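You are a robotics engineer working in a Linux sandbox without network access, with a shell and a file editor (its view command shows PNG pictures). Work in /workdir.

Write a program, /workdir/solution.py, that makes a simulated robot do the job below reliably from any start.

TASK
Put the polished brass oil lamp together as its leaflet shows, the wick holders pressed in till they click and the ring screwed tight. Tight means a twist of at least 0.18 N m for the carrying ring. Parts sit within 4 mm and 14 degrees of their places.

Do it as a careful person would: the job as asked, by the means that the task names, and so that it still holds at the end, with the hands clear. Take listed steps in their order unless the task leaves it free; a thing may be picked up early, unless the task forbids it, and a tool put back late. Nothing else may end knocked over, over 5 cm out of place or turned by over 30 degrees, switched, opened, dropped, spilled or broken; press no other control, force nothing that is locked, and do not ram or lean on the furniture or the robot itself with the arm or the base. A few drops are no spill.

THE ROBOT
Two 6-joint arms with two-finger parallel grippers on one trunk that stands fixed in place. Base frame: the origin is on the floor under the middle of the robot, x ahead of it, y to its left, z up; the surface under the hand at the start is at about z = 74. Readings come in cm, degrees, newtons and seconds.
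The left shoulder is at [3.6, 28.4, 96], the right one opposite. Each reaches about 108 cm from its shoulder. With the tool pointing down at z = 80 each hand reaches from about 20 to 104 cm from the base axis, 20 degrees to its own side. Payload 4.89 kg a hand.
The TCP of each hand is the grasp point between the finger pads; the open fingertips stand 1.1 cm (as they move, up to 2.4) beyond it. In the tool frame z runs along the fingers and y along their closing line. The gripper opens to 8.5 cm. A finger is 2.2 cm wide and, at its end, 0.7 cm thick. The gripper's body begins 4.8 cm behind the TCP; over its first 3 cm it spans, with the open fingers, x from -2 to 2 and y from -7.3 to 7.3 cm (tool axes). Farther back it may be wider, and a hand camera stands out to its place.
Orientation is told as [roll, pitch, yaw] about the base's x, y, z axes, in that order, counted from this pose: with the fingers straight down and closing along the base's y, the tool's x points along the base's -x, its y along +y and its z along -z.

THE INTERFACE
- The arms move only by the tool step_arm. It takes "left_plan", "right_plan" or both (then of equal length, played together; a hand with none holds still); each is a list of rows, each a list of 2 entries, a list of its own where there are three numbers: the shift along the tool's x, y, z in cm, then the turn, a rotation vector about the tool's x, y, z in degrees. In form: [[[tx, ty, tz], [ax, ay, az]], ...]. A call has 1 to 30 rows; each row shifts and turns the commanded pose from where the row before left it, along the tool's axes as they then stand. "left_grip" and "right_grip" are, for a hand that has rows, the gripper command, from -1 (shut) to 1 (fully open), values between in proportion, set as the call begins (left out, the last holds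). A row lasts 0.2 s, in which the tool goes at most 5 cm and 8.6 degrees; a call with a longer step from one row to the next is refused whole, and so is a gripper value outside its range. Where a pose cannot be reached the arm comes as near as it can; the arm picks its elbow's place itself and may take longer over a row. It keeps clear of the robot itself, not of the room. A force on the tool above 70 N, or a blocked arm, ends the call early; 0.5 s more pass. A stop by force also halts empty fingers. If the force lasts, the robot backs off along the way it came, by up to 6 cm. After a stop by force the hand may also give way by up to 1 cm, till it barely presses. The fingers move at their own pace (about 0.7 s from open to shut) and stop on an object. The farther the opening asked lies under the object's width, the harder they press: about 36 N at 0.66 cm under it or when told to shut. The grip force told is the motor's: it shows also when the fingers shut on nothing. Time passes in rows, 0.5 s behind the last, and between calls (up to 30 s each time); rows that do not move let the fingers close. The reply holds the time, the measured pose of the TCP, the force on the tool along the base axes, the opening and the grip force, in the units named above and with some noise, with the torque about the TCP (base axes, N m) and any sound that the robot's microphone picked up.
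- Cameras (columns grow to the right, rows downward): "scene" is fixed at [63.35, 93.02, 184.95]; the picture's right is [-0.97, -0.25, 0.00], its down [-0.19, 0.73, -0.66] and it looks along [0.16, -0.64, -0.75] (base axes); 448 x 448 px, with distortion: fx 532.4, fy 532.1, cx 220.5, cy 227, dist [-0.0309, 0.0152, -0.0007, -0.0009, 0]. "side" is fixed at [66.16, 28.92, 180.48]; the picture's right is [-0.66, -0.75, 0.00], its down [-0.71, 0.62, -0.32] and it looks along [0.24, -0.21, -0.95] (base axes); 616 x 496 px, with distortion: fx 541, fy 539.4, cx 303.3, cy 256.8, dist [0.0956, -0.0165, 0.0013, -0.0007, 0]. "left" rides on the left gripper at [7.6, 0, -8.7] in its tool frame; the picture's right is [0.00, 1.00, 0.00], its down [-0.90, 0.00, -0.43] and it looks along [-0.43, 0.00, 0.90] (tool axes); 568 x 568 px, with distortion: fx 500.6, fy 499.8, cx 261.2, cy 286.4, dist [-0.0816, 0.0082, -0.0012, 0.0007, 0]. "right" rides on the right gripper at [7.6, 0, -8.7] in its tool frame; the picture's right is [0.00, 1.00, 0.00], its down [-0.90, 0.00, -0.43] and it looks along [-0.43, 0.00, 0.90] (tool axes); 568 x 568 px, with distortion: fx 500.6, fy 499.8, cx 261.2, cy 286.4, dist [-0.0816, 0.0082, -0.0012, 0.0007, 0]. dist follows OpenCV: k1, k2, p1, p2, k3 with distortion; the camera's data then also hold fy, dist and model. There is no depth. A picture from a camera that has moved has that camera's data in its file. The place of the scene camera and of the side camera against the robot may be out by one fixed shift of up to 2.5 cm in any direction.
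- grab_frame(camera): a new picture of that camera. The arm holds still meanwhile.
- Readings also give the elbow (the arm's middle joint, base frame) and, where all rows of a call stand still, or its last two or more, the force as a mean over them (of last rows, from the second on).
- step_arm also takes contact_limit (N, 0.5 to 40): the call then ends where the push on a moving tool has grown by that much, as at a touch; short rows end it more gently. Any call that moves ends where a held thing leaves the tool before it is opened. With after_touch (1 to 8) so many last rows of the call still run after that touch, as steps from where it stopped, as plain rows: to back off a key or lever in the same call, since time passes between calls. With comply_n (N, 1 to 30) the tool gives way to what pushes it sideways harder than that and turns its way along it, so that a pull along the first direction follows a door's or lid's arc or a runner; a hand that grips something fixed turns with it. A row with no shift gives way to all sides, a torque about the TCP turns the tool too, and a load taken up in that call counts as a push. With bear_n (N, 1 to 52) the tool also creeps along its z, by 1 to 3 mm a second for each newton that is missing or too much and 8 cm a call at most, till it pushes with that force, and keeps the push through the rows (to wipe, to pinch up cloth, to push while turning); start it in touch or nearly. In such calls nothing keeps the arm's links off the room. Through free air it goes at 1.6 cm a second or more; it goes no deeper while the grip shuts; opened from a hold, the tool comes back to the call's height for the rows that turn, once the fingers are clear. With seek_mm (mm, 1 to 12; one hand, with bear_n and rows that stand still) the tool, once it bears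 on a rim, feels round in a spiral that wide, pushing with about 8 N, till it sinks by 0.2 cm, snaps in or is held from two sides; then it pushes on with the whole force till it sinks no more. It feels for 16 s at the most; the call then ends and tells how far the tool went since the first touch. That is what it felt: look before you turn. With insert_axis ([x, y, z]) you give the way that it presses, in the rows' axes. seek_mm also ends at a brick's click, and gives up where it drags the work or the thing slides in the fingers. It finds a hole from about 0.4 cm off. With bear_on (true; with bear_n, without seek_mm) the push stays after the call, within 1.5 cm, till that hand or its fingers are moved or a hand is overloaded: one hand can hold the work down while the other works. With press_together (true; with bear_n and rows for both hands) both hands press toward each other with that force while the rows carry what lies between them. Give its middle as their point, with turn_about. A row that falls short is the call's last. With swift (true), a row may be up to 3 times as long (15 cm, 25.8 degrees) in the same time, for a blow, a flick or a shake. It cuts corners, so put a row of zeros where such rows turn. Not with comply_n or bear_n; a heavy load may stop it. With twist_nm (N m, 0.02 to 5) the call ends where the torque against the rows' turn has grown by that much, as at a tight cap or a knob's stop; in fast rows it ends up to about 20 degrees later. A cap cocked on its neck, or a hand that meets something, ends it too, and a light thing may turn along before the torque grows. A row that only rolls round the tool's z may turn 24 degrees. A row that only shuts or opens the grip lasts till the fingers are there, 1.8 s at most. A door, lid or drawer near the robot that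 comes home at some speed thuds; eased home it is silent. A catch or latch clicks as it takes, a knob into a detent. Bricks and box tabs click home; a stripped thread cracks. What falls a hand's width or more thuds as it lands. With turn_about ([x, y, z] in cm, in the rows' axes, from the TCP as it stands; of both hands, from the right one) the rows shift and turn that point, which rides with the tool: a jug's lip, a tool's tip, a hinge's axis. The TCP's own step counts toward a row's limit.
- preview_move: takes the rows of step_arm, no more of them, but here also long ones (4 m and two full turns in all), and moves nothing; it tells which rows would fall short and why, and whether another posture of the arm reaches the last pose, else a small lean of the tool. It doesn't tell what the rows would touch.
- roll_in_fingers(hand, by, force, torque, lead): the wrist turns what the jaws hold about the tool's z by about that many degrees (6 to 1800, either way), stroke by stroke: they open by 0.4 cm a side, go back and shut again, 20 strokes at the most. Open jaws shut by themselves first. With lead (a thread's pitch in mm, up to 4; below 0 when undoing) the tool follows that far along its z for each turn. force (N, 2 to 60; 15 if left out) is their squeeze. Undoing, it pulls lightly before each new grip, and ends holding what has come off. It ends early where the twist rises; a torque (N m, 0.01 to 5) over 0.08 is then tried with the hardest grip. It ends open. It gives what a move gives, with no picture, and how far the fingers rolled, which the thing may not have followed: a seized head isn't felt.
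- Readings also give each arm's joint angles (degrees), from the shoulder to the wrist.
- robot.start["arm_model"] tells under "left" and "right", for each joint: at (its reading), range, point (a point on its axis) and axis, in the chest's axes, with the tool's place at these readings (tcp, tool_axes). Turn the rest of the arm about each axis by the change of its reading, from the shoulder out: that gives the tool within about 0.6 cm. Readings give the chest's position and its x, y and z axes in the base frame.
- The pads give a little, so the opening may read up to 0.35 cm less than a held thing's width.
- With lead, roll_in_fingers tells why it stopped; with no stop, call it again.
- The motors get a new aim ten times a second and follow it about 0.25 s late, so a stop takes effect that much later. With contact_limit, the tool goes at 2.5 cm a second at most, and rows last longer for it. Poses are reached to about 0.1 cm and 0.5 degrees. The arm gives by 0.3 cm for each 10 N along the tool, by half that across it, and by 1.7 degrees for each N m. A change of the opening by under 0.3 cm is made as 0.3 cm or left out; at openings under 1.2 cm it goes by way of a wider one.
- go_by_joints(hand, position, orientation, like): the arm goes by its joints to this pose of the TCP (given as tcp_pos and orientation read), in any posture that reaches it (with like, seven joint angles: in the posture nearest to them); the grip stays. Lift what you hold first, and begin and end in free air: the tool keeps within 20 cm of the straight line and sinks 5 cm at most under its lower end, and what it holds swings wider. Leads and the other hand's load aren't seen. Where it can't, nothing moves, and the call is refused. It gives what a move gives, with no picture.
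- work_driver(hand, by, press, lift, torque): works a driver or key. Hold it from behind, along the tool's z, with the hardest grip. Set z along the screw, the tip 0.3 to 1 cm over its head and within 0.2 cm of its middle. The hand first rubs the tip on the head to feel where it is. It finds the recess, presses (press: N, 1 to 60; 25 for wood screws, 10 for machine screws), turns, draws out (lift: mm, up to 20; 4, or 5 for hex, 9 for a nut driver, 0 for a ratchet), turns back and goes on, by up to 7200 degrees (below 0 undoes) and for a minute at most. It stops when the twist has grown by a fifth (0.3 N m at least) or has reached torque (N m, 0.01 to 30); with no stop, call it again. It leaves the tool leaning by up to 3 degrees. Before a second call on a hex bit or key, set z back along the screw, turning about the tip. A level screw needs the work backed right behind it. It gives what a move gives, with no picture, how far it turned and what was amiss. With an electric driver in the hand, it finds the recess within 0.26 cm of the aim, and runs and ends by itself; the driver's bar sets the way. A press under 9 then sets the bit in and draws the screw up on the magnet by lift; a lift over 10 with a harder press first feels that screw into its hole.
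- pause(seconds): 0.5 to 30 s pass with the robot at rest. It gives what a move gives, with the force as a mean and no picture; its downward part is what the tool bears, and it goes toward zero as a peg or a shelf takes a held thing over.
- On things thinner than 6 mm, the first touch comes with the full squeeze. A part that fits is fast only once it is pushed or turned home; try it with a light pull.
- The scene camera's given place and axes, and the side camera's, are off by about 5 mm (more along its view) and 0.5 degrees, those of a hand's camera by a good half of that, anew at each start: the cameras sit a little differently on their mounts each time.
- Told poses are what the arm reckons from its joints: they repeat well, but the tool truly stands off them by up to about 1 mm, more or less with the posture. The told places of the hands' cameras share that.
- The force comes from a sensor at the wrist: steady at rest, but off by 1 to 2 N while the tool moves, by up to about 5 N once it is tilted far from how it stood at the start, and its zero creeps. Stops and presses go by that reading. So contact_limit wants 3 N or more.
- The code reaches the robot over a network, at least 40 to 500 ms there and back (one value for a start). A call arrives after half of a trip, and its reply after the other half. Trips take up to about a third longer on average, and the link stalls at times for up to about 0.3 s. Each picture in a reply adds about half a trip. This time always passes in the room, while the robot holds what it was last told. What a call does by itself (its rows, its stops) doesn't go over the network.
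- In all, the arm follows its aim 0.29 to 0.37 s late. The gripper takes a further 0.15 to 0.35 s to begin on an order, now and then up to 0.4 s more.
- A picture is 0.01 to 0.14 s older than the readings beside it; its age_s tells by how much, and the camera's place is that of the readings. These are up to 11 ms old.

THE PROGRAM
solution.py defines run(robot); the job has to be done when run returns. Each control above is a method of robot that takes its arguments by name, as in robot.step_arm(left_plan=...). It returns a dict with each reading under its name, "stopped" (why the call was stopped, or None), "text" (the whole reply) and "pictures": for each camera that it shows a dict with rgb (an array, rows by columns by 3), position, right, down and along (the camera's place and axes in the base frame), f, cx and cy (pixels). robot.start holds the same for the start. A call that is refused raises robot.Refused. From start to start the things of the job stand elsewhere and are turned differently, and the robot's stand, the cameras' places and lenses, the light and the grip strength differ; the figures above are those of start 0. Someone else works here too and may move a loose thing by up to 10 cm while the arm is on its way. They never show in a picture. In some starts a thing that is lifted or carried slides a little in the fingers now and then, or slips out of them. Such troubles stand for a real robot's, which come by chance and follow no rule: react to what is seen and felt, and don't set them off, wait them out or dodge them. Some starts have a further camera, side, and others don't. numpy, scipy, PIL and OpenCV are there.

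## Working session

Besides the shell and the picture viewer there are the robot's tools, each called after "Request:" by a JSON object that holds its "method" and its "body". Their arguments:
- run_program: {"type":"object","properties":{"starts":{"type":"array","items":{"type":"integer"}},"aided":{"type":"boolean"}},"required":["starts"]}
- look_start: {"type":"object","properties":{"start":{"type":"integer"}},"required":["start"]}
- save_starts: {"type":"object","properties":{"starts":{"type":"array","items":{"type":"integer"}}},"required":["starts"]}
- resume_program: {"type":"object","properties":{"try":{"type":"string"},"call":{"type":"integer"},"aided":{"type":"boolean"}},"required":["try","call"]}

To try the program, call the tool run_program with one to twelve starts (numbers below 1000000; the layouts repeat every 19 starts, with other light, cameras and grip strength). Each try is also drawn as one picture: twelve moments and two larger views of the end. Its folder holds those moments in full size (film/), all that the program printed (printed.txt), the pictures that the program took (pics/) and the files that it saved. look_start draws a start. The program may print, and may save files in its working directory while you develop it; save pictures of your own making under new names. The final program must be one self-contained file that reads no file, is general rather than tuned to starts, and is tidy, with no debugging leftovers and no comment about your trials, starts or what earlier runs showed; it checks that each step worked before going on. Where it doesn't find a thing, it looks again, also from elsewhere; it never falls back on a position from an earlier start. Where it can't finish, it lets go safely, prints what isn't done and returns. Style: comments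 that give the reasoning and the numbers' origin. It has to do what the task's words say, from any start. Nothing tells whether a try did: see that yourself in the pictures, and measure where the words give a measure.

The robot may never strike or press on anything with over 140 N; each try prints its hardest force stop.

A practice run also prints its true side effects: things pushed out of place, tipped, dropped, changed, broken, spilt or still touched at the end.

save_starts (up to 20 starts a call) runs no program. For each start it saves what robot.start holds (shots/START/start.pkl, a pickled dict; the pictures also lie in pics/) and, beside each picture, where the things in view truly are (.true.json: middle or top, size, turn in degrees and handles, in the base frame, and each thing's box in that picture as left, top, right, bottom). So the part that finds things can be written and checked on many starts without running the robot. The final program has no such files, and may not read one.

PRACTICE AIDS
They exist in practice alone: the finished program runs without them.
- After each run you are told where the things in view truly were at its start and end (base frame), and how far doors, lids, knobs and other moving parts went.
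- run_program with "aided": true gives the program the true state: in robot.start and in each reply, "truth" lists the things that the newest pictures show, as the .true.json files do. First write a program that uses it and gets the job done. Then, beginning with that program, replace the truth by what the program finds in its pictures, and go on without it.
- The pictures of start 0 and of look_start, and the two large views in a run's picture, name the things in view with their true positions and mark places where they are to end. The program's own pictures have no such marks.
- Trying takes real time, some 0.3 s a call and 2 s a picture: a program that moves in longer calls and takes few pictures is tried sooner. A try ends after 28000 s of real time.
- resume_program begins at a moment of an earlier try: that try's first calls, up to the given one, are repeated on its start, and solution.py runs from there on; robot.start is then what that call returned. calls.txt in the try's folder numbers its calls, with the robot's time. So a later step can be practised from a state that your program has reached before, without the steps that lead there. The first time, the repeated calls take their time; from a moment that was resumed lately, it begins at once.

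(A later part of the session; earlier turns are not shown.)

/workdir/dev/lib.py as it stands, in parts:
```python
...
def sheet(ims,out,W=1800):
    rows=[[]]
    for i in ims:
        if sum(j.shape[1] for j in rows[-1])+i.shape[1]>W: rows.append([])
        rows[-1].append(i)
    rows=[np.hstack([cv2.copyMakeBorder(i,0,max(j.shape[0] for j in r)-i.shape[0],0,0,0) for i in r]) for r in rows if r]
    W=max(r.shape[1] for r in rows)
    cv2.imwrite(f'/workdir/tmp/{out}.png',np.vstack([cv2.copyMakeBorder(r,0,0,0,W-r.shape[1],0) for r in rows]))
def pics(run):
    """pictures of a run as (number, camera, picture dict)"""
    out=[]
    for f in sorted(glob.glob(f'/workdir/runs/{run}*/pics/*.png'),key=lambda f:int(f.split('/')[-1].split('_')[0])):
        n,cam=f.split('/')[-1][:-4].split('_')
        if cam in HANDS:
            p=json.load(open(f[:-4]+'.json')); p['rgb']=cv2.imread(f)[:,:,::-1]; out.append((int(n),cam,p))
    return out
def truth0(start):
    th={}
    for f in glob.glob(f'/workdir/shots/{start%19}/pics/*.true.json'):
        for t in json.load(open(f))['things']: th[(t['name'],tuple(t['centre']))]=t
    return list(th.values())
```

```bash
cd /workdir/dev; cat m3_vision.py m4_robot.py
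```

```text
# ------------------------------------------------------------------ pictures and outline fitting

class View:
    """One picture of a hand camera, with the correction of that camera's mount."""

    def __init__(self, picture, mount):
        self.rgb = picture['rgb'].astype(np.float32)
        self.f = vec(picture['f'], picture.get('fy', picture['f']))
        self.centre = vec(picture['cx'], picture['cy'])
        self.dist = np.array(picture.get('dist', np.zeros(5)), float)
        u, _, vt = np.linalg.svd(np.c_[picture['right'], picture['down'], picture['along']])
        self.told = pose(picture['position'], u @ vt)
        self.mount = mount
        self.size = vec(*self.rgb.shape[1::-1])
        r, g, b = np.moveaxis(cv2.GaussianBlur(self.rgb, (0, 0), 0.7), 2, 0)
        # Both channels are linear in the colours, so a blurred edge keeps its place.
        self.yellow = (r + g) / 2 - 1.2 * b
        self.light = (r + 2 * g + b) / 4

    @property
    def T(self):
        return self.told @ self.mount

    def pixels(self, local):
        """Pixels of points given in the camera's own axes."""
        x, y = (local[..., :2] / np.maximum(local[..., 2:], 0.5)).T
        k1, k2, p1, p2, k3 = self.dist
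        r2 = np.minimum(x * x + y * y, 2.0)
        k = 1 + r2 * (k1 + r2 * (k2 + r2 * k3))
        return np.array([x * k + 2 * p1 * x * y + p2 * (r2 + 2 * x * x),
                         y * k + p1 * (r2 + 2 * y * y) + 2 * p2 * x * y]).T * self.f + self.centre

    def project(self, points):
        return self.pixels(apply(inverse(self.T), points))

    def on_level(self, uv, z):
        """Where the rays through these pixels meet the level z."""
        flat = cv2.undistortPoints(((np.reshape(uv, (-1, 1, 2)) - self.centre) / self.f), np.eye(3), self.dist)[:, 0]
        rays = np.c_[flat, np.ones(len(flat))] @ self.T[:3, :3].T
        return self.T[:3, 3] + rays * ((z - self.T[2, 3]) / np.minimum(rays[:, 2], -1e-3))[:, None]

    def inside(self, uv, border=2):
        return np.all((uv >= border) & (uv <= self.size - 1 - border), axis=-1)


def sample(image, uv):
    return ndimage.map_coordinates(image, [uv[..., 1], uv[..., 0]], order=1, mode='nearest')


class Stage:
    """Meshes (mesh, pose) as one camera sees them: tells what lies in front along a ray."""

    def __init__(self, view, bodies):
        self.view, self.bodies = view, bodies
        self.local, self.front = [], []
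        tris, material, owner = [], [], []
        for n, (mesh, T) in enumerate(bodies):
            local = apply(inverse(view.T) @ T, mesh.corners)
            tri = local[mesh.faces]
            front = np.einsum('ij,ij->i', np.cross(tri[:, 1] - tri[:, 0], tri[:, 2] - tri[:, 0]), tri[:, 0]) < 0
            keep = front & (tri[:, :, 2].min(1) > 1.0)
            self.local.append(local)
            self.front.append(front)
            tris.append(tri[keep])
            material.append(mesh.material[keep])
            owner.append(np.full(keep.sum(), n))
        tris = np.concatenate(tris)
        self.flat, self.nearness = tris[:, :, :2] / tris[:, :, 2:], 1 / tris[:, :, 2]
        self.low, self.high = self.flat.min(1), self.flat.max(1)
        # A last entry stands for the empty background.
        self.material = np.append(np.concatenate(material), NOTHING)
        self.owner = np.append(np.concatenate(owner), -1)

    def hit(self, xy):
        """Material, body and depth of the nearest face along the rays (x, y, 1)."""
        face, depth = np.full(len(xy), -1), np.full(len(xy), np.inf)
        if len(xy):
            some = np.flatnonzero(np.all((self.high >= xy.min(0)) & (self.low <= xy.max(0)), 1))
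            low, high, x, y = self.low[some], self.high[some], xy[:, :1], xy[:, 1:]
            ray, tri = np.nonzero((x >= low[:, 0]) & (x <= high[:, 0]) & (y >= low[:, 1]) & (y <= high[:, 1]))
            tri = some[tri]
            d = self.flat[tri] - xy[ray, None]
            a, b = np.roll(d, -1, 1), np.roll(d, -2, 1)
            w = a[..., 1] * b[..., 0] - a[..., 0] * b[..., 1]
            inside = (w >= 0).all(1) & (w.sum(1) > 1e-14)
            ray, tri, w = ray[inside], tri[inside], w[inside]
            z = w.sum(1) / (w * self.nearness[tri]).sum(1)
            order = np.argsort(-z)
            face[ray[order]], depth[ray[order]] = tri[order], z[order]
        return self.material[face], self.owner[face], depth

    def outline(self, n, spacing=3.0):
        """Points (own axes) on body n where two materials meet in the picture, with the
        picture's normal there and the materials behind and ahead of it."""
        mesh, local, front, view = self.bodies[n][0], self.local[n], self.front[n], self.view
        f0, f1 = mesh.edge_faces.T
        ends = mesh.edges[(front[f0] != front[f1]) | ((f0 == f1) & front[f0])]
        ends = ends[local[ends, 2].min(1) > 1.0]
        flat = local[ends, :2] / local[ends, 2:]
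        length = np.minimum(norm(flat[:, 1] - flat[:, 0]) * view.f[0], 2000)
        total = np.cumsum(length)
        marks = np.arange(spacing / 2, total[-1] if len(total) else 0, spacing)
        edge = np.searchsorted(total, marks)
        share = ((total[edge] - marks) / length[edge])[:, None]
        a, b = ends[edge].T
        own = mesh.corners[a] * share + mesh.corners[b] * (1 - share)
        point = local[a] * share + local[b] * (1 - share)
        normal = unit(flat[edge, 1] - flat[edge, 0])[:, ::-1] * (1, -1)
        keep = view.inside(view.pixels(point), 4)
        own, point, normal = own[keep], point[keep], normal[keep]
        xy, step = point[:, :2] / point[:, 2:], normal * 1.2 / view.f[0]
        (m0, _, z0), (m1, _, z1) = self.hit(xy - step), self.hit(xy + step)
        # Seen if nothing lies well in front of it on either side.
        keep = (m0 != m1) & (np.minimum(z0, z1) > point[:, 2] - 1.0)
        owners = self.hit(np.vstack([xy - step, xy + step]))[1].reshape(2, -1)
        keep &= np.where(z0 < z1, owners[0], owners[1]) == n
        return own[keep], normal[keep], m0[keep], m1[keep]


# What each material reads, roughly, in the yellow and in the light channel.
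YELLOWNESS = vec(-10, 70, 10, -20, 0, -5, 45)
LIGHTNESS = vec(85, 85, 20, 170, 60, 30, 105)


def match_edges(view, bodies, n, reach, spacing=3.0):
    """Looks along the normals of body n's outline, reach pixels each way, for the edges
    that belong there. Gives the points (own axes), normals, found pixels and the share found."""
    own, normal, m0, m1 = Stage(view, bodies).outline(n, spacing)
    dy, dl = YELLOWNESS[m1] - YELLOWNESS[m0], LIGHTNESS[m1] - LIGHTNESS[m0]
    by_colour = ((m0 == BRASS) | (m1 == BRASS)) & (m0 != HOLE) & (m1 != HOLE)
    keep = np.where(by_colour, np.abs(dy), np.abs(dl)) >= 40
    own, normal, by_colour, sign = own[keep], normal[keep], by_colour[keep], np.sign(np.where(by_colour, dy, dl))[keep]
    if not len(own):
        return own, normal, np.zeros((0, 2)), 0.0
    uv = view.project(apply(bodies[n][1], own))
    offsets = np.arange(-reach - 1.5, reach + 1.6, 0.5)
    line = uv[:, None] + normal[:, None] * offsets[:, None]
    profile = np.where(by_colour[:, None], sample(view.yellow, line), sample(view.light, line)) * sign[:, None]
    rise, offsets = profile[:, 4:] - profile[:, :-4], offsets[2:-2]
    peak = np.zeros(rise.shape, bool)
    peak[:, 1:-1] = (rise[:, 1:-1] >= rise[:, :-2]) & (rise[:, 1:-1] > rise[:, 2:]) & (rise[:, 1:-1] > 9)
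    # Highlights on the brass make strong inner edges, so nearness counts beside strength.
    merit = peak * np.minimum(rise, 30) * np.exp(-0.5 * (offsets / (reach + 0.5)) ** 2)
    best, rows = np.clip(merit.argmax(1), 1, len(offsets) - 2), np.arange(len(uv))
    found = merit.max(1) > 0
    a, b, c = rise[rows, best - 1], rise[rows, best], rise[rows, best + 1]
    offset = offsets[best] + 0.25 * (a - c) / np.minimum(a - 2 * b + c, -1e-6)
    return own[found], normal[found], (uv + normal * offset[:, None])[found], found.mean()


# ------------------------------------------------------------------ the arm and the gripper

DOWN = np.diag([-1.0, 1.0, -1.0])        # tool axes with the fingers straight down
FULL_OPEN = 8.5
# Hand camera in the tool's axes; it looks 25.7 degrees across the fingers.
CAMERA = pose((7.6, 0, -8.7), turn(Y, -25.7) @ turn(Z, 90))
# Link lengths as robot.start['arm_model'] gives them; the arms are mirror images.
UPPER_ARM, FOREARM, WRIST_ASIDE, WRIST_LINK, TOOL_LENGTH = 42.5, 39.2, 13.4, 10.0, 24.2
SHOULDER = vec(6, 42, 96)
SIDE = {'left': 1, 'right': -1}
# Joint ranges, drawn in from the stops, the straight elbow and the folded wrist.
JOINT_LOW, JOINT_HIGH = vec(-100, -60, 9, 0, 28, -168), vec(100, 105, 150, 200, 152, 168)


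def tool_axes(heading, lean):
    """Fingers pointing down, then leant toward the heading. Lean above 0 puts the camera underneath."""
    return turn(Z, heading) @ turn(Y, -lean) @ DOWN


def wrist_axes(hand):
    return np.array([[-1, 0, 0], [0, 0, -SIDE[hand]], [0, -SIDE[hand], 0]], float)


def joints_for(hand, T):
    """The six joint angles for a tool pose (elbow up, wrist as at the start), or None."""
    side = SIDE[hand]
    wrist = T[:3, 3] - TOOL_LENGTH * T[:3, 2] - SHOULDER * (1, side, 1)
    out = np.hypot(wrist[0], wrist[1])
    if out < 2 * WRIST_ASIDE:
        return None
    swing = heading_of(wrist) + side * np.degrees(np.arcsin(WRIST_ASIDE / out))
    plane = turn(Z, swing)
    wrist, z = wrist @ plane, T[:3, 2] @ plane
    tip = np.degrees(np.arccos(np.clip(-side * z[1], -1, 1)))
    pitch = np.arctan2(-z[0], -z[2])
    ahead, up = wrist[0] - WRIST_LINK * np.cos(pitch), wrist[2] + WRIST_LINK * np.sin(pitch)
    cosine = (ahead ** 2 + up ** 2 - UPPER_ARM ** 2 - FOREARM ** 2) / (2 * UPPER_ARM * FOREARM)
    if abs(cosine) > 1:
        return None
    elbow = np.arccos(cosine)
    lift = np.arctan2(ahead, up) - np.arctan2(FOREARM * np.sin(elbow), UPPER_ARM + FOREARM * np.cos(elbow))
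    roll = (plane @ turn(Y, np.degrees(pitch)) @ turn(X, side * tip)).T @ T[:3, :3] @ wrist_axes(hand).T
    q = vec(-side * swing, *np.degrees([lift, elbow, lift + elbow - pitch]), tip,
            np.degrees(np.arctan2(roll[0, 2], roll[0, 0])))
    return q if np.all((q >= JOINT_LOW) & (q <= JOINT_HIGH)) else None


def arm_pose(hand, q):
    """The tool pose for these joint angles, and the arm as balls (x, y, z, radius)."""
    side = SIDE[hand]
    plane = turn(Z, -side * q[0])
    inward = -side * plane[:, 1]
    elbow = SHOULDER * (1, side, 1) + plane @ turn(Y, q[1]) @ Z * UPPER_ARM + 0.7 * inward
    first = elbow + plane @ turn(Y, q[1] + q[2]) @ Z * FOREARM
    second = first + (WRIST_ASIDE - 0.7) * inward
    link = plane @ turn(Y, q[1] + q[2] - q[3])
    third = second + WRIST_LINK * link[:, 0]
    R = link @ turn(X, side * q[4]) @ turn(Y, q[5]) @ wrist_axes(hand)
    tubes = ((elbow, first, 9, 5.5), (first - inward, second, 4, 4.6),
             (second - 3 * link[:, 0], third, 4, 4.6), (third - 3 * R[:, 2], third + 8 * R[:, 2], 4, 4.4))
    balls = np.vstack([np.c_[np.linspace(a, b, n), np.full(n, r)] for a, b, n, r in tubes])
    return pose(third + TOOL_LENGTH * R[:, 2], R), balls


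def fingertip(opening):
    """How far the fingertips stand beyond the TCP: they swing on links 5.75 cm long."""
    return np.sqrt(5.75 ** 2 - (3.7 - (FULL_OPEN - opening) / 2) ** 2) - 3.3


def gripper_boxes(opening):
    """The gripper as boxes (pose, half sizes, rounding) in the tool's axes; the pads come first."""
    inner, tip = opening / 2, fingertip(opening)

    def link(a, b, half_x, r):
        a, b = vec(0, *a), vec(0, *b)
        return pose((a + b) / 2, np.c_[X, np.cross(unit(b - a), X), unit(b - a)]), (half_x - r, 0, norm(b - a) / 2), r

    one_side = [
        (pose((0, inner + 0.37, tip - 1.87)), (1.1, 0.37, 1.87), 0),
        (pose((0, inner + 0.95, tip - 2.3)), (0.75, 0.25, 1.9), 0),
        link((inner + 0.8, tip - 4.2), (inner + 2.5, tip - 4.4), 1.7, 0.65),
        link((inner + 2.5, tip - 4.4), (6.0, -6.4 - 0.26 * opening), 1.5, 0.7),
        link((inner + 0.8, tip - 4.2), (1.3, -7.7), 1.95, 0.6)]
    mirror = np.diag([1.0, -1, 1, 1])
    return [part for T, half, r in one_side for part in ((T, half, r), (mirror @ T @ mirror, half, r))] + [
        (pose((0, 0, -7.3)), (1.5, 3.3, 2.0), 0.5),                       # palm
        (pose((0, 0, -13.0)), (0.9, 0.9, 0.9), 2.9),                      # housing
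        (pose((-4.7, 0, -10.1)), (1.2, 1.6, 2.2), 0),                     # plug on its back
        (pose((8.2, 0, -9.9), turn(Y, -25.7)), (1.3, 1.3, 1.3), 0),       # camera
        (pose((5.3, 0, -11.4), turn(Y, -25.7)), (2.2, 0.5, 0.5), 0)]      # its stalk


def finger_mesh(opening):
    """The parts of the fingers that a hand camera has in view."""
    return Mesh(*[placed(box(h[0] + r, h[1] + r, -h[2] - r, h[2] + r, material=BLACK), T)
                  for T, h, r in gripper_boxes(opening)[:10]])


class Room:
    """The table top and the points of all that stands on it: tells how much room a pose leaves."""

    # Least gaps: fingers to things and to the table, gripper's body, arm, carried part.
    FINGER_GAP, TABLE_GAP, BODY_GAP, ARM_GAP, LOAD_GAP = 0.3, 0.03, 0.55, 1.5, 0.7

    def __init__(self, table, points):
        self.table, self.points, self.tree = table, points, cKDTree(points)
        self.shapes, self.known = {}, {}

    def spare(self, hand, T, opening, load=None):
        """Room (cm, 2 at most) beyond the least gaps; below 0 the pose won't do."""
        key = (hand, opening, np.round(T[:3] + 1e-4, 2).tobytes())
            self.known[key] = self.gripper_spare(hand, T, opening)
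        spare = self.known[key]
        if load is not None and spare > 0:
            points = apply(T, load)
            nearest = self.tree.query(points, distance_upper_bound=3.0)[0].min()
            spare = min(spare, min(nearest, points[:, 2].min() - self.table) - self.LOAD_GAP)
        return spare

    def gripper_spare(self, hand, T, opening):
        q = joints_for(hand, T)
        if q is None:
            return -9.0
        balls = arm_pose(hand, q)[1]
        arm = np.minimum(self.tree.query(balls[:, :3], distance_upper_bound=10)[0], balls[:, 2] - self.table)
        # The hand, its camera included, has to stay off its own forearm and first wrist joint.
        own = norm(balls[:11, None, :3] - apply(T, [(8.2, 0, -9.9), (0, 5, -6), (0, -5, -6)])) - balls[:11, 3:]
        spare = min((arm - balls[:, 3]).min() - self.ARM_GAP, own.min() - 4.0, 2.0)
        if opening not in self.shapes:
            self.shapes[opening] = [np.array(column, float) for column in zip(*gripper_boxes(opening))]
        frames, half, rounding = self.shapes[opening]
        frames = T @ frames
        low = frames[:, 2, 3] - (np.abs(frames[:, 2, :3]) * half).sum(1) - rounding - self.table
        if low[:4].min() < self.TABLE_GAP:
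            return low[:4].min() - self.TABLE_GAP
        spare = min(spare, low[4:].min() - self.BODY_GAP)
        reach = norm(half) + rounding + 2.5
        for n, near in enumerate(self.tree.query_ball_point(frames[:, :3, 3], reach, return_sorted=False)):
            if near and spare > 0:
                outside = np.abs((self.points[near] - frames[n, :3, 3]) @ frames[n, :3, :3]) - half[n]
                gap = norm(np.maximum(outside, 0)).min() - rounding[n]
                spare = min(spare, gap - (self.FINGER_GAP if n < 4 else self.BODY_GAP))
        return spare

    def column(self, hand, T, rise, opening):
        """Least spare room on the straight way up from T."""
        spare = 2.0
        for height in np.linspace(0, rise, int(np.ceil(rise / 2.0)) + 1):
            spare = min(spare, self.spare(hand, shifted(T, height * Z), opening))
            if spare < 0:
                break
        return spare
```

```bash
cd /workdir/dev; cat m5_arms.py e2.py lib.py geomfit.py
```

```text
# ------------------------------------------------------------------ moving

class Trouble(Exception):
    """A step did not go as planned; it is safe to look again and retry."""


class Arms:
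    """The robot's controls, in poses of the base frame."""

    def __init__(self, robot):
        self.robot, self.reply = robot, robot.start
        self.sounds = ''

    def call(self, control, **arguments):
        try:
            reply = getattr(self.robot, control)(**arguments)
        except self.robot.Refused as refusal:
            raise Trouble(f'{control} was refused: {refusal}')
        if 'left_tcp_pos' in reply:
            self.reply = reply
        self.sounds += ' '.join(line for line in reply['text'].lower().splitlines() if 'sound' in line)
        return reply

    def tool(self, hand):
        R = Rotation.from_euler('xyz', self.reply[hand + '_orientation'], degrees=True).as_matrix()
        return pose(self.reply[hand + '_tcp_pos'], R @ DOWN)

    def joints(self, hand):
        return np.delete(vec(*self.reply[hand + '_joint angles']), 2)     # the third of seven is a dummy

    def opening(self, hand):
        return self.reply[hand + '_opening']

    def force(self, hand):
        return vec(*self.reply.get(hand + '_mean force', self.reply[hand + '_force']))

    def rows(self, hand, rows, opening=None, **options):
        if opening is not None:
            options[hand + '_grip'] = float(np.clip(2 * opening / FULL_OPEN - 1, -1, 1))
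        return self.call('step_arm', **{hand + '_plan': rows}, **options)['stopped']

    def hold_still(self, hand, count=2, opening=None, **options):
        return self.rows(hand, [[[0, 0, 0], [0, 0, 0]]] * count, opening, **options)

    def grip(self, hand, opening):
        self.hold_still(hand, 1, opening)
        # The gripper may begin late, so wait until it has come to rest.
        for _ in range(4):
            before = self.opening(hand)
            if opening > 0 and abs(before - opening) < 0.12:
                break
            self.hold_still(hand, 1)
            if abs(self.opening(hand) - before) < 0.03:
                break
        return self.opening(hand)

    def follow(self, hand, poses, step=3.5, swing=7.5, opening=None, **options):
        """Straight stretches through the poses, at most step cm and swing degrees a row.
        Tells why it was stopped, or None."""
        rows, at = [], self.tool(hand)
        for goal in poses:
            way = max(norm(goal[:3, 3] - at[:3, 3]) / step, norm(rotvec(at[:3, :3].T @ goal[:3, :3])) / swing)
            count = max(1, int(np.ceil(way)))
            marks = [blend(at, goal, n / count) for n in range(count + 1)]
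            for a, b in zip(marks, marks[1:]):
                move = inverse(a) @ b
                rows.append([move[:3, 3].tolist(), rotvec(move[:3, :3]).tolist()])
            at = goal
        for first in range(0, len(rows), 30):
            stopped = self.rows(hand, rows[first:first + 30], opening, **options)
            if stopped:
                return stopped
        return None

    def go(self, hand, poses, **options):
        """Like follow, for moves that must neither touch nor lose anything."""
        stopped = self.follow(hand, poses, **options)
        if stopped:
            raise Trouble(stopped)
        if norm(self.tool(hand)[:3, 3] - poses[-1][:3, 3]) > 1.0:
            raise Trouble(f'the {hand} hand fell short of its goal')

    def picture(self, hand, mount):
        return View(self.call('grab_frame', camera=hand)['pictures'][hand], mount)


def joint_way(hand, q0, q1):
    """Tool poses, at most a row apart, on the straight line between two sets of joint angles."""
    fine = [arm_pose(hand, q)[0] for q in np.linspace(q0, q1, 9)]
    way = max(max(norm(b[:3, 3] - a[:3, 3]) / 3.4, norm(rotvec(a[:3, :3].T @ b[:3, :3])) / 7.3)
              for a, b in zip(fine, fine[1:]))
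    return [arm_pose(hand, q)[0] for q in np.linspace(q0, q1, int(np.ceil(8 * way)) + 1)[1:]]


def find_way(room, hand, start, q_start, goal, opening, load=None):
    """Poses from start to goal: up, across and down again, as low as leaves good room.
    Going across by the joints keeps every pose in reach and turns the wrist the right way round."""
    base = SHOULDER * (1, SIDE[hand], 0)

    def raised(T, level):
        """T lifted to the level, and drawn toward the arm's base as far as its reach needs."""
        inward = unit((base - T[:3, 3]) * (1, 1, 0))
        for back in range(0, 30, 2):
            higher = shifted(T, max(level - T[2, 3], 0) * Z + back * inward)
            if joints_for(hand, higher) is not None:
                return higher
        return T

    def line(A, B):
        count = int(np.ceil(norm(B[:3, 3] - A[:3, 3]) / 3.0))
        return [blend(A, B, n / count) for n in range(1, count + 1)]

    ends = [room.spare(hand, T, opening, load) for T in (start, goal)]
    best = (-np.inf, None)
    for height in (0, 12, 16, 21, 26, 31, 37):
        up, over = raised(start, room.table + height), raised(goal, room.table + height)
        q0, q1 = joints_for(hand, up), joints_for(hand, over)
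        if q1 is None:
            continue
        way = line(start, up) + joint_way(hand, q_start if q0 is None else q0, q1) + line(over, goal) or [goal]
        # Near the two ends there can't be more room than they have; farther off 1.8 cm is asked.
        worst = np.inf
        for A, B in zip([start] + way, way):
            for T in (blend(A, B, 0.5), B):
                asked = min(1.8, *[min(end, 1.8) - 0.1 + 0.15 * norm(T[:3, 3] - E[:3, 3])
                                   for end, E in zip(ends, (start, goal))])
                worst = min(worst, room.spare(hand, T, opening, load) - asked)
        if worst >= 0:
            return way
        if worst > best[0]:
            best = (worst, way)
    if best[0] > -0.6:
        return best[1]
    raise Trouble(f'no free way for the {hand} hand')


def run(robot):
    arms=Arms(robot)
    room=Room(74,np.array([[0,0,0.]]))
    def to(h,T): arms.go(h,find_way(room,h,arms.tool(h),arms.joints(h),T,8.5))
    for h,ys in (('left',(12,33,54)),('right',(2,-17,-36))):
        if h=='right': to('left',pose((48,52,106),DOWN))
        else: to('right',pose((48,-52,106),DOWN))
        for x,lean,row in ((58,0,ys),(80,0,ys[::-1])):
            for y in row:
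                T=pose((x,y,104),tool_axes(0,lean))
                while joints_for(h,T) is None: T=shifted(T,-X)
                to(h,T); arms.picture(h,np.eye(4))
        # calibration views
        for hd,lean in ((-70,25),(60,25),(0,-20)):
            R=tool_axes(hd,lean); c=vec(78,SIDE[h]*18,75)
            T=pose(c-38*(R@CAMERA[:3,2])-R@CAMERA[:3,3],R)
            T=shifted(T,Z*max(0,101-T[2,3]))
            while joints_for(h,T) is None: T=shifted(T,-X)
            to(h,T); arms.picture(h,np.eye(4))
import pickle,glob,sys,json,time as _time
for f in sorted(glob.glob('/workdir/dev/m[0-9]_*.py')): exec(compile(open(f).read(),f,'exec'))
np.set_printoptions(precision=2,suppress=True,linewidth=200)
def draw(v,bodies,sc=3,pad=15,which=None,crop=True):
    im=cv2.resize(v.rgb[:,:,::-1].astype(np.uint8),None,fx=sc,fy=sc,interpolation=cv2.INTER_CUBIC); al=[]
    st=Stage(v,bodies)
    for n in (which or range(len(bodies))):
        own,*_=st.outline(n,2.5 if sc>1.5 else 4)
        if not len(own): continue
        uv=(v.project(apply(bodies[n][1],own))+.5)*sc-.5; al.append(uv)
        for p in uv: cv2.circle(im,(int(p[0]*4),int(p[1]*4)),4 if sc>1.5 else 2,(255,0,255),-1,shift=2)
    if crop and al:
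        al=np.vstack(al); lo=np.maximum(al.min(0)-pad,0).astype(int); hi=(al.max(0)+pad).astype(int); im=im[lo[1]:hi[1],lo[0]:hi[0]]
    return np.ascontiguousarray(im[::-1,::-1])
def sheet(ims,out,W=1800):
    rows=[[]]
    for i in ims:
        if sum(j.shape[1] for j in rows[-1])+i.shape[1]>W: rows.append([])
        rows[-1].append(i)
    rows=[np.hstack([cv2.copyMakeBorder(i,0,max(j.shape[0] for j in r)-i.shape[0],0,0,0) for i in r]) for r in rows if r]
    W=max(r.shape[1] for r in rows)
    cv2.imwrite(f'/workdir/tmp/{out}.png',np.vstack([cv2.copyMakeBorder(r,0,0,0,W-r.shape[1],0) for r in rows]))
def pics(run):
    """pictures of a run as (number, camera, picture dict)"""
    out=[]
    for f in sorted(glob.glob(f'/workdir/runs/{run}*/pics/*.png'),key=lambda f:int(f.split('/')[-1].split('_')[0])):
        n,cam=f.split('/')[-1][:-4].split('_')
        if cam in HANDS:
            p=json.load(open(f[:-4]+'.json')); p['rgb']=cv2.imread(f)[:,:,::-1]; out.append((int(n),cam,p))
    return out
def truth0(start):
    th={}
    for f in glob.glob(f'/workdir/shots/{start%19}/pics/*.true.json'):
        for t in json.load(open(f))['things']: th[(t['name'],tuple(t['centre']))]=t
    return list(th.values())
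import pickle,glob,sys
for f in ('m0_head','m1_mesh','m3_vision'): exec(open(f'/workdir/dev/{f}.py').read())
np.set_printoptions(precision=2,suppress=True,linewidth=200)
def load(run,name):
    return pickle.load(open(glob.glob(f'/workdir/runs/{run}*/v_{name}.pkl')[0],'rb'))
S=4.1
G={
'baluster':(dict(r0=1.55,h0=.4,r1=1.0,h1=.85,r2=1.5,h2=1.5,r3=1.75,h3=2.3,r4=1.55,h4=3.1,r5=1.05,h5=4.0,r6=1.45,h6=4.2,hole=.65),
  lambda g:Mesh(lathe([(g['r0'],0)]+[(g[f'r{i}'],g[f'h{i}']) for i in range(7)]+[(g['r6'],4.6)]),patch(circle(g['hole'],4.61),HOLE))),
'lid':(dict(r0=2.45,h0=.45,r1=.95,h1=1.8,r2=1.25,h2=2.4,r3=1.4,h3=3.0,r4=1.0,h4=3.8,r5=1.1,h5=3.9,hole=.65),
  lambda g:Mesh(lathe([(g['r0'],0)]+[(g[f'r{i}'],g[f'h{i}']) for i in range(6)]+[(g['r5'],4.2)],n=32),patch(circle(g['hole'],4.21),HOLE))),
'pan':(dict(r0=5.3,r1=6.2,h1=.5,h2=.8,hub=1.15,hole=.65,H=1.8),
  lambda g:Mesh(lathe([(g['r0'],0),(g['r1'],g['h1']),(g['r1'],g['h2']),(5,.3)],n=64),lathe([(g['hub'],0),(g['hub'],g['H'])]),patch(circle(g['hole'],g['H']+.01),HOLE))),
'bracket':(dict(hub=1.25,H=1.4,w=.3,a0=.2,a1=1.0,e=7.6,ex=.65,ey=1.0,eH=1.4,hole=.45,sx=.28,sy=.6),
  lambda g:Mesh(lathe([(g['hub'],0),(g['hub'],g['H'])]),box(7.2,g['w'],g['a0'],g['a1']),patch(rectangle(g['hole'],g['hole'],g['H']+.01),HOLE),
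   *[q for s in (-1,1) for q in (box(g['ex'],g['ey'],0,g['eH'],s*g['e']),patch(rectangle(g['sx'],g['sy'],g['eH']+.01,s*g['e']),HOLE))])),
'font':(dict(r0=1.3,r1=2.3,h1=.8,r2=2.75,h2=1.7,r3=2.7,h3=2.4,r4=2.3,H=3.4,oil=2.0,boss=.85,hole=.45,S=4.1,cup=.85,cz=2.5,cH=3.6,sock=.33,a0=1.5,e=5.0,ez=1.4,ar=.4,cb=2.1),
  lambda g:Mesh(lathe([(g['r0'],0),(g['r1'],g['h1']),(g['r2'],g['h2']),(g['r3'],g['h3']),(g['r4'],g['H'])],n=32),patch(circle(g['oil'],g['H']+.01,n=32),OIL),patch(circle(g['boss'],g['H']+.02),BRASS),patch(rectangle(g['hole'],g['hole'],g['H']+.03),HOLE),
   *[placed(q,pose(R=turn(Z,45+90*k))) for k in range(4) for q in (lathe([(.45,g['cb']),(g['cup']-.05,g['cz']),(g['cup'],g['cH'])],g['S']*2**.5),patch(circle(g['sock'],g['cH']+.01,g['S']*2**.5),HOLE),bar((2.4,0,g['a0']),(g['e'],0,g['ez']),g['ar']),bar((g['e']-.1,0,g['ez']-.05),(g['S']*2**.5,0,g['cb']),g['ar']))])),
'wick':(dict(peg=.27,z1=.75,r=.73,z2=1.9,r3=.5,z3=2.15,w=.29,z4=2.75,w2=.12),
  lambda g:Mesh(lathe([(g['peg']-.05,0),(g['peg'],.07),(g['peg'],g['z1'])],n=16),lathe([(g['r'],g['z1']),(g['r'],g['z2']),(g['r3'],g['z3'])]),lathe([(g['w']-.03,g['z3']),(g['w'],g['z4']),(g['w2'],3.1)],material=COTTON,n=16))),
'ring':(dict(r=1.3,h=1.1,R=1.75,t=.35,z=3.3,hole=.35,nk=.6),
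  lambda g:Mesh(lathe([(g['r'],0),(g['r'],g['h']),(g['nk'],g['h']+.1),(g['nk']-.1,1.5)]),hoop(g['R'],g['t'],g['z']))),
'foot':(dict(r=6.7,h=.4,r1=4.5,h1=1.4,r2=1.6,h2=2.4,c=1.55,ch=2.9,rod=.4,z1=17.2,z2=18,tip=.3,H=19),
  lambda g:Mesh(lathe([(g['r'],0),(g['r'],g['h']),(g['r1'],g['h1']),(g['r2'],g['h2']),(g['c'],g['h2']+.01),(g['c'],g['ch'])],n=64),loft([rectangle(g['rod'],g['rod'],2),rectangle(g['rod'],g['rod'],g['z1']),rectangle(g['tip']*.75,g['tip']*.75,g['z2'])],BRASS),lathe([(g['tip'],g['z2']-.2),(g['tip'],g['H']-.06),(g['tip']-.05,g['H'])],n=16))),
'shade':(dict(t=.1,w0=.7,z0=2.3,w1=2.4,z1=3.9,w2=2.5,z2=7.7,w3=1.3,z3=7.3,H=8.7,cx=.38,cy=.8,c0=1.3,c1=2.3),
  lambda g:Mesh(loft([[(x,y,z) for y,z in ((g['w0'],g['z0']),(g['w1'],g['z1']),(g['w2'],g['z2']),(g['w3'],g['z3']),(0,g['H']),(-g['w3'],g['z3']),(-g['w2'],g['z2']),(-g['w1'],g['z1']),(-g['w0'],g['z0']))] for x in (-g['t'],g['t'])],BRASS),box(g['cx'],g['cy'],g['c0'],g['c1']))),
}
def up(x,y,yaw,z=74): return pose((x,y,z),turn(Z,yaw))
def lying(c,head,tilt,mid):
    R=turn(Z,head)@turn(Y,tilt)@turn(Z,90); return pose(vec(*c)-R@vec(0,0,mid),R)
P={'baluster':[up(75.8,8.1,0)],'lid':[up(77.5,40.2,0)],'pan':[up(87.3,26.9,0)],'bracket':[up(88.2,45.2,58)],'font':[up(92.2,-17.6,-51)],'foot':[up(86,5,0)],
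 'shade':[up(90,-34.8,-90,74.3),up(90,-29.2,-90,74.3)],
 'wick':[lying((75.7,19.2,74.73),57,90,1.55),lying((79.1,-34.2,74.73),119,90,1.55),lying((74.7,1.5,74.73),-101,90,1.55),lying((87.9,-6,74.73),154,90,1.55)],
 'ring':[lying((78,-24.2,74.9),23,103,2.7)]}
VL=[('004',n) for n in 'rod1 rod2 bal wick pan lid bracket'.split()]+[('005',n) for n in 'bal2 lid2 pan2'.split()]
VR=[('004',n) for n in 'ring font shade'.split()]+[('005',n) for n in 'font2 shade2 shade3 wick2 ring2 ring3'.split()]
views={n:View(load(r,n)['pic'],np.eye(4)) for r,n in VL+VR}
side={n:0 for r,n in VL}|{n:1 for r,n in VR}
st=pickle.load(open('/workdir/shots/0/start.pkl','rb'))
for i,h in enumerate(HANDS): views[h]=View(st['pictures'][h],np.eye(4)); side[h]=i
def draw(v,bodies,sc=3,pad=15,which=None):
    im=cv2.resize(v.rgb[:,:,::-1].astype(np.uint8),None,fx=sc,fy=sc,interpolation=cv2.INTER_CUBIC); al=[]
    st=Stage(v,bodies)
    for n in (which or range(len(bodies))):
        own,*_=st.outline(n,2.5)
        if not len(own): continue
        uv=(v.project(apply(bodies[n][1],own))+.5)*sc-.5; al.append(uv)
        for p in uv: cv2.circle(im,(int(p[0]*4),int(p[1]*4)),4,(255,0,255),-1,shift=2)
    al=np.vstack(al); lo=np.maximum(al.min(0)-pad,0).astype(int); hi=(al.max(0)+pad).astype(int)
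    return np.ascontiguousarray(im[lo[1]:hi[1],lo[0]:hi[0]][::-1,::-1])
def sheet(ims,out,W=1800):
    rows=[[]]
    for i in ims:
        if sum(j.shape[1] for j in rows[-1])+i.shape[1]>W: rows.append([])
        rows[-1].append(i)
    rows=[np.hstack([cv2.copyMakeBorder(i,0,max(j.shape[0] for j in r)-i.shape[0],0,0,0) for i in r]) for r in rows if r]
    W=max(r.shape[1] for r in rows)
    cv2.imwrite(f'/workdir/tmp/{out}.png',np.vstack([cv2.copyMakeBorder(r,0,0,0,W-r.shape[1],0) for r in rows]))
if __name__=='__main__':
    keys=[(k,a) for k in G for a in G[k][0]]; inst=[(k,i) for k in P for i in range(len(P[k]))]
    x0=np.r_[np.zeros(12),np.zeros(6*len(inst)),[G[k][0][a] for k,a in keys]]
    sig=np.r_[[.3,.3,.3,.3,.3,.3]*2,np.concatenate([[.03,.03,.02 if k not in('wick','ring','shade') else .04,.01 if k!='ring' else .5,.01 if k!='ring' else .5,.4] for k,i in inst]),np.full(len(keys),.15)]
    def unpack(x):
        mounts=[pose(x[6*i:6*i+3],turn(x[6*i+3:6*i+6])) for i in range(2)]
        Ts=[turned(shifted(P[k][i],x[12+6*n:15+6*n]),turn(x[15+6*n:18+6*n]),apply(P[k][i],(0,0,1.5))+x[12+6*n:15+6*n]) for n,(k,i) in enumerate(inst)]
        return mounts,Ts
    def meshes(x):
        g={k:{} for k in G}
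        for (k,a),v in zip(keys,x[12+6*len(inst):]): g[k][a]=v
        return g,{k:G[k][1](g[k]) for k in G}
    x=x0.copy(); off=12+6*len(inst)
    for it,reach in enumerate((14,10,6,4,3,3,2,2,2)):
        mounts,Ts=unpack(x); g,M=meshes(x)
        dM={}
        for j,(k,a) in enumerate(keys):
            gg=dict(g[k]); gg[a]+=1e-3; dM[j]=(G[k][1](gg).corners-M[k].corners)/1e-3
        bodies=[(M[k],T) for (k,i),T in zip(inst,Ts)]
        rows=[];res=[];tag=[]
        pert=[unpack(x+1e-4*np.eye(len(x))[j]) for j in range(off)]
        for vn,v in views.items():
            v.mount=mounts[side[vn]]
            for n,(k,i) in enumerate(inst):
                own,nr,uv,sh=match_edges(v,bodies,n,reach)
                if len(own)<15 or sh<.45: continue
                f=lambda mt,T,own=own:((v.pixels(apply(inverse(v.told@mt)@T,own))-uv)*nr).sum(1)
                r=f(v.mount,Ts[n]); J=np.zeros((len(r),len(x)))
                for j in list(range(6*side[vn],6*side[vn]+6))+list(range(12+6*n,18+6*n)):
                    J[:,j]=(f(pert[j][0][side[vn]],pert[j][1][n])-r)/1e-4
                if it>=2:
                    a,b=M[k].corners[M[k].edges[:,0]],M[k].corners[M[k].edges[:,1]]
                    t=np.clip(((own[:,None]-a)*(b-a)).sum(2)/np.maximum(((b-a)**2).sum(1),1e-9),0,1); e=norm(a+t[...,None]*(b-a)-own[:,None]).argmin(1); t=t[np.arange(len(e)),e][:,None]
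                    for j,(kk,_) in enumerate(keys):
                        if kk==k: J[:,off+j]=(f(v.mount,Ts[n],own+1e-3*(dM[j][M[k].edges[e,0]]*(1-t)+dM[j][M[k].edges[e,1]]*t))-r)/1e-3
                rows.append(J);res.append(r);tag.append((vn,k,len(r),round(sh,2),round(float(np.median(abs(r))),2)))
        J=np.vstack(rows);r=np.concatenate(res);dx=np.zeros(len(x))
        for _ in range(8):
            w=1/(1+((r+J@dx)/(reach/3))**2)/6
            dx=np.linalg.solve(J.T@(J*w[:,None])+np.diag(1/sig**2),-J.T@(w*r)-(x-x0)/sig**2)
        x+=dx; print(reach,len(r),np.median(abs(r)),x[:12])
    print(tag)
    mounts,Ts=unpack(x); g,M=meshes(x)
    for k in g: print(k,{a:round(float(v),2) for a,v in g[k].items()})
    for n,ki in enumerate(inst): print(ki,x[12+6*n:18+6*n])
    pickle.dump((mounts,Ts,g,inst),open('/workdir/tmp/geom.pkl','wb'))
    bodies=[(M[k],T) for (k,i),T in zip(inst,Ts)]
    for vn,v in views.items(): v.mount=mounts[side[vn]]
    sheet([draw(views[vn],bodies,sc,which=[inst.index(k)]) for vn,k,sc in (('bal2',('baluster',0),3),('lid2',('lid',0),3),('wick2',('wick',1),4),('ring3',('ring',0),3),('shade2',('shade',0),3),('font',('font',0),2),('pan2',('pan',0),2),('rod1',('foot',0),2),('bracket',('bracket',0),3))],'a')
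```

```bash
cd /workdir/dev; cat > /tmp/v.py <<'E'
exec(open('/workdir/dev/lib.py').read())
P=pics('007_start3')
print(len(P),[ (n,c) for n,c,p in P])
sheet([np.ascontiguousarray(cv2.resize(p['rgb'][::-1,::-1,::-1],None,fx=.55,fy=.55,interpolation=cv2.INTER_AREA)) for n,c,p in P],'a',1900)
for t in truth0(3): print(t)
E
python3 /tmp/v.py; ls /workdir/runs; ls /workdir/runs/007_start3
```

```text
20 [(0, 'left'), (0, 'right'), (3, 'left'), (6, 'left'), (8, 'left'), (10, 'left'), (13, 'left'), (15, 'left'), (18, 'left'), (20, 'left'), (23, 'left'), (27, 'right'), (30, 'right'), (32, 'right'), (35, 'right'), (37, 'right'), (39, 'right'), (42, 'right'), (45, 'right'), (47, 'right')]
{'name': 'baluster', 'centre': [74.9, 33.6, 76.3], 'size': [3.5, 3.5, 4.6], 'yaw': 36.0, 'tilt': 0, 'foot_top_z': [74.0, 78.6], 'box': [412, 301, 458, 353]}
{'name': 'drip pan', 'centre': [92.0, 32.1, 74.9], 'size': [12.4, 12.4, 1.8], 'yaw': -119.0, 'tilt': 0, 'foot_top_z': [74.0, 75.8], 'box': [337, 408, 445, 493]}
{'name': 'shade bracket', 'centre': [62.2, 42.2, 74.7], 'size': [16.5, 2.5, 1.4], 'yaw': -103.0, 'tilt': 0, 'foot_top_z': [74.0, 75.4], 'box': [454, 155, 577, 206]}
{'name': 'oil font', 'centre': [90.4, -13.7, 75.8], 'size': [9.9, 9.9, 3.6], 'yaw': 15.0, 'tilt': 0, 'foot_top_z': [74.0, 77.6], 'box': [-53, 404, 4, 494]}
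{'name': 'font lid', 'centre': [68.8, 11.0, 76.1], 'size': [4.9, 4.9, 4.2], 'yaw': 116.0, 'tilt': 0, 'foot_top_z': [74.0, 78.2], 'box': [164, 232, 218, 287]}
{'name': 'lamp shade', 'centre': [85.0, -24.2, 78.6], 'size': [0.8, 5.0, 8.7], 'yaw': -90.0, 'tilt': 0, 'foot_top_z': [74.3, 83.0]}
{'name': 'lamp shade', 'centre': [85.0, -29.8, 78.6], 'size': [0.8, 5.0, 8.7], 'yaw': -90.0, 'tilt': 0, 'foot_top_z': [74.3, 83.0]}
{'name': 'wick holder', 'centre': [81.0, -15.3, 74.7], 'size': [1.5, 1.5, 3.1], 'yaw': -15.0, 'tilt': 90, 'foot_top_z': [74.0, 75.5], 'box': [-54, 356, -43, 382]}
{'name': 'wick holder', 'centre': [75.0, -7.4, 74.7], 'size': [1.5, 1.5, 3.1], 'yaw': 98.0, 'tilt': 90, 'foot_top_z': [74.0, 75.5], 'box': [-9, 311, 22, 328]}
{'name': 'wick holder', 'centre': [64.5, -25.0, 74.7], 'size': [1.5, 1.5, 3.1], 'yaw': 88.0, 'tilt': 90, 'foot_top_z': [74.0, 75.5]}
{'name': 'wick holder', 'centre': [71.6, -4.4, 74.7], 'size': [1.5, 1.5, 3.1], 'yaw': 91.0, 'tilt': 90, 'foot_top_z': [74.0, 75.5], 'box': [13, 280, 47, 296]}
{'name': 'carrying ring', 'centre': [61.0, 21.1, 74.9], 'size': [4.2, 2.6, 5.4], 'yaw': 68.0, 'tilt': 103, 'foot_top_z': [72.9, 76.9], 'box': [279, 137, 334, 201]}
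{'name': 'lamp foot', 'centre': [81.0, 10.0, 83.5], 'size': [13.4, 13.4, 19.0], 'yaw': -90.0, 'tilt': 0, 'foot_top_z': [74.0, 93.0], 'box': [123, 311, 254, 527]}
002_start0
003_start0
004_start0
005_start0
006_start0
007_start0
007_start1
007_start10
007_start11
007_start2
007_start3
007_start4
007_start5
007_start6
007_start7
007_start8
007_start9
calls.txt
film
film.png
pics
printed.txt
solution.py
```

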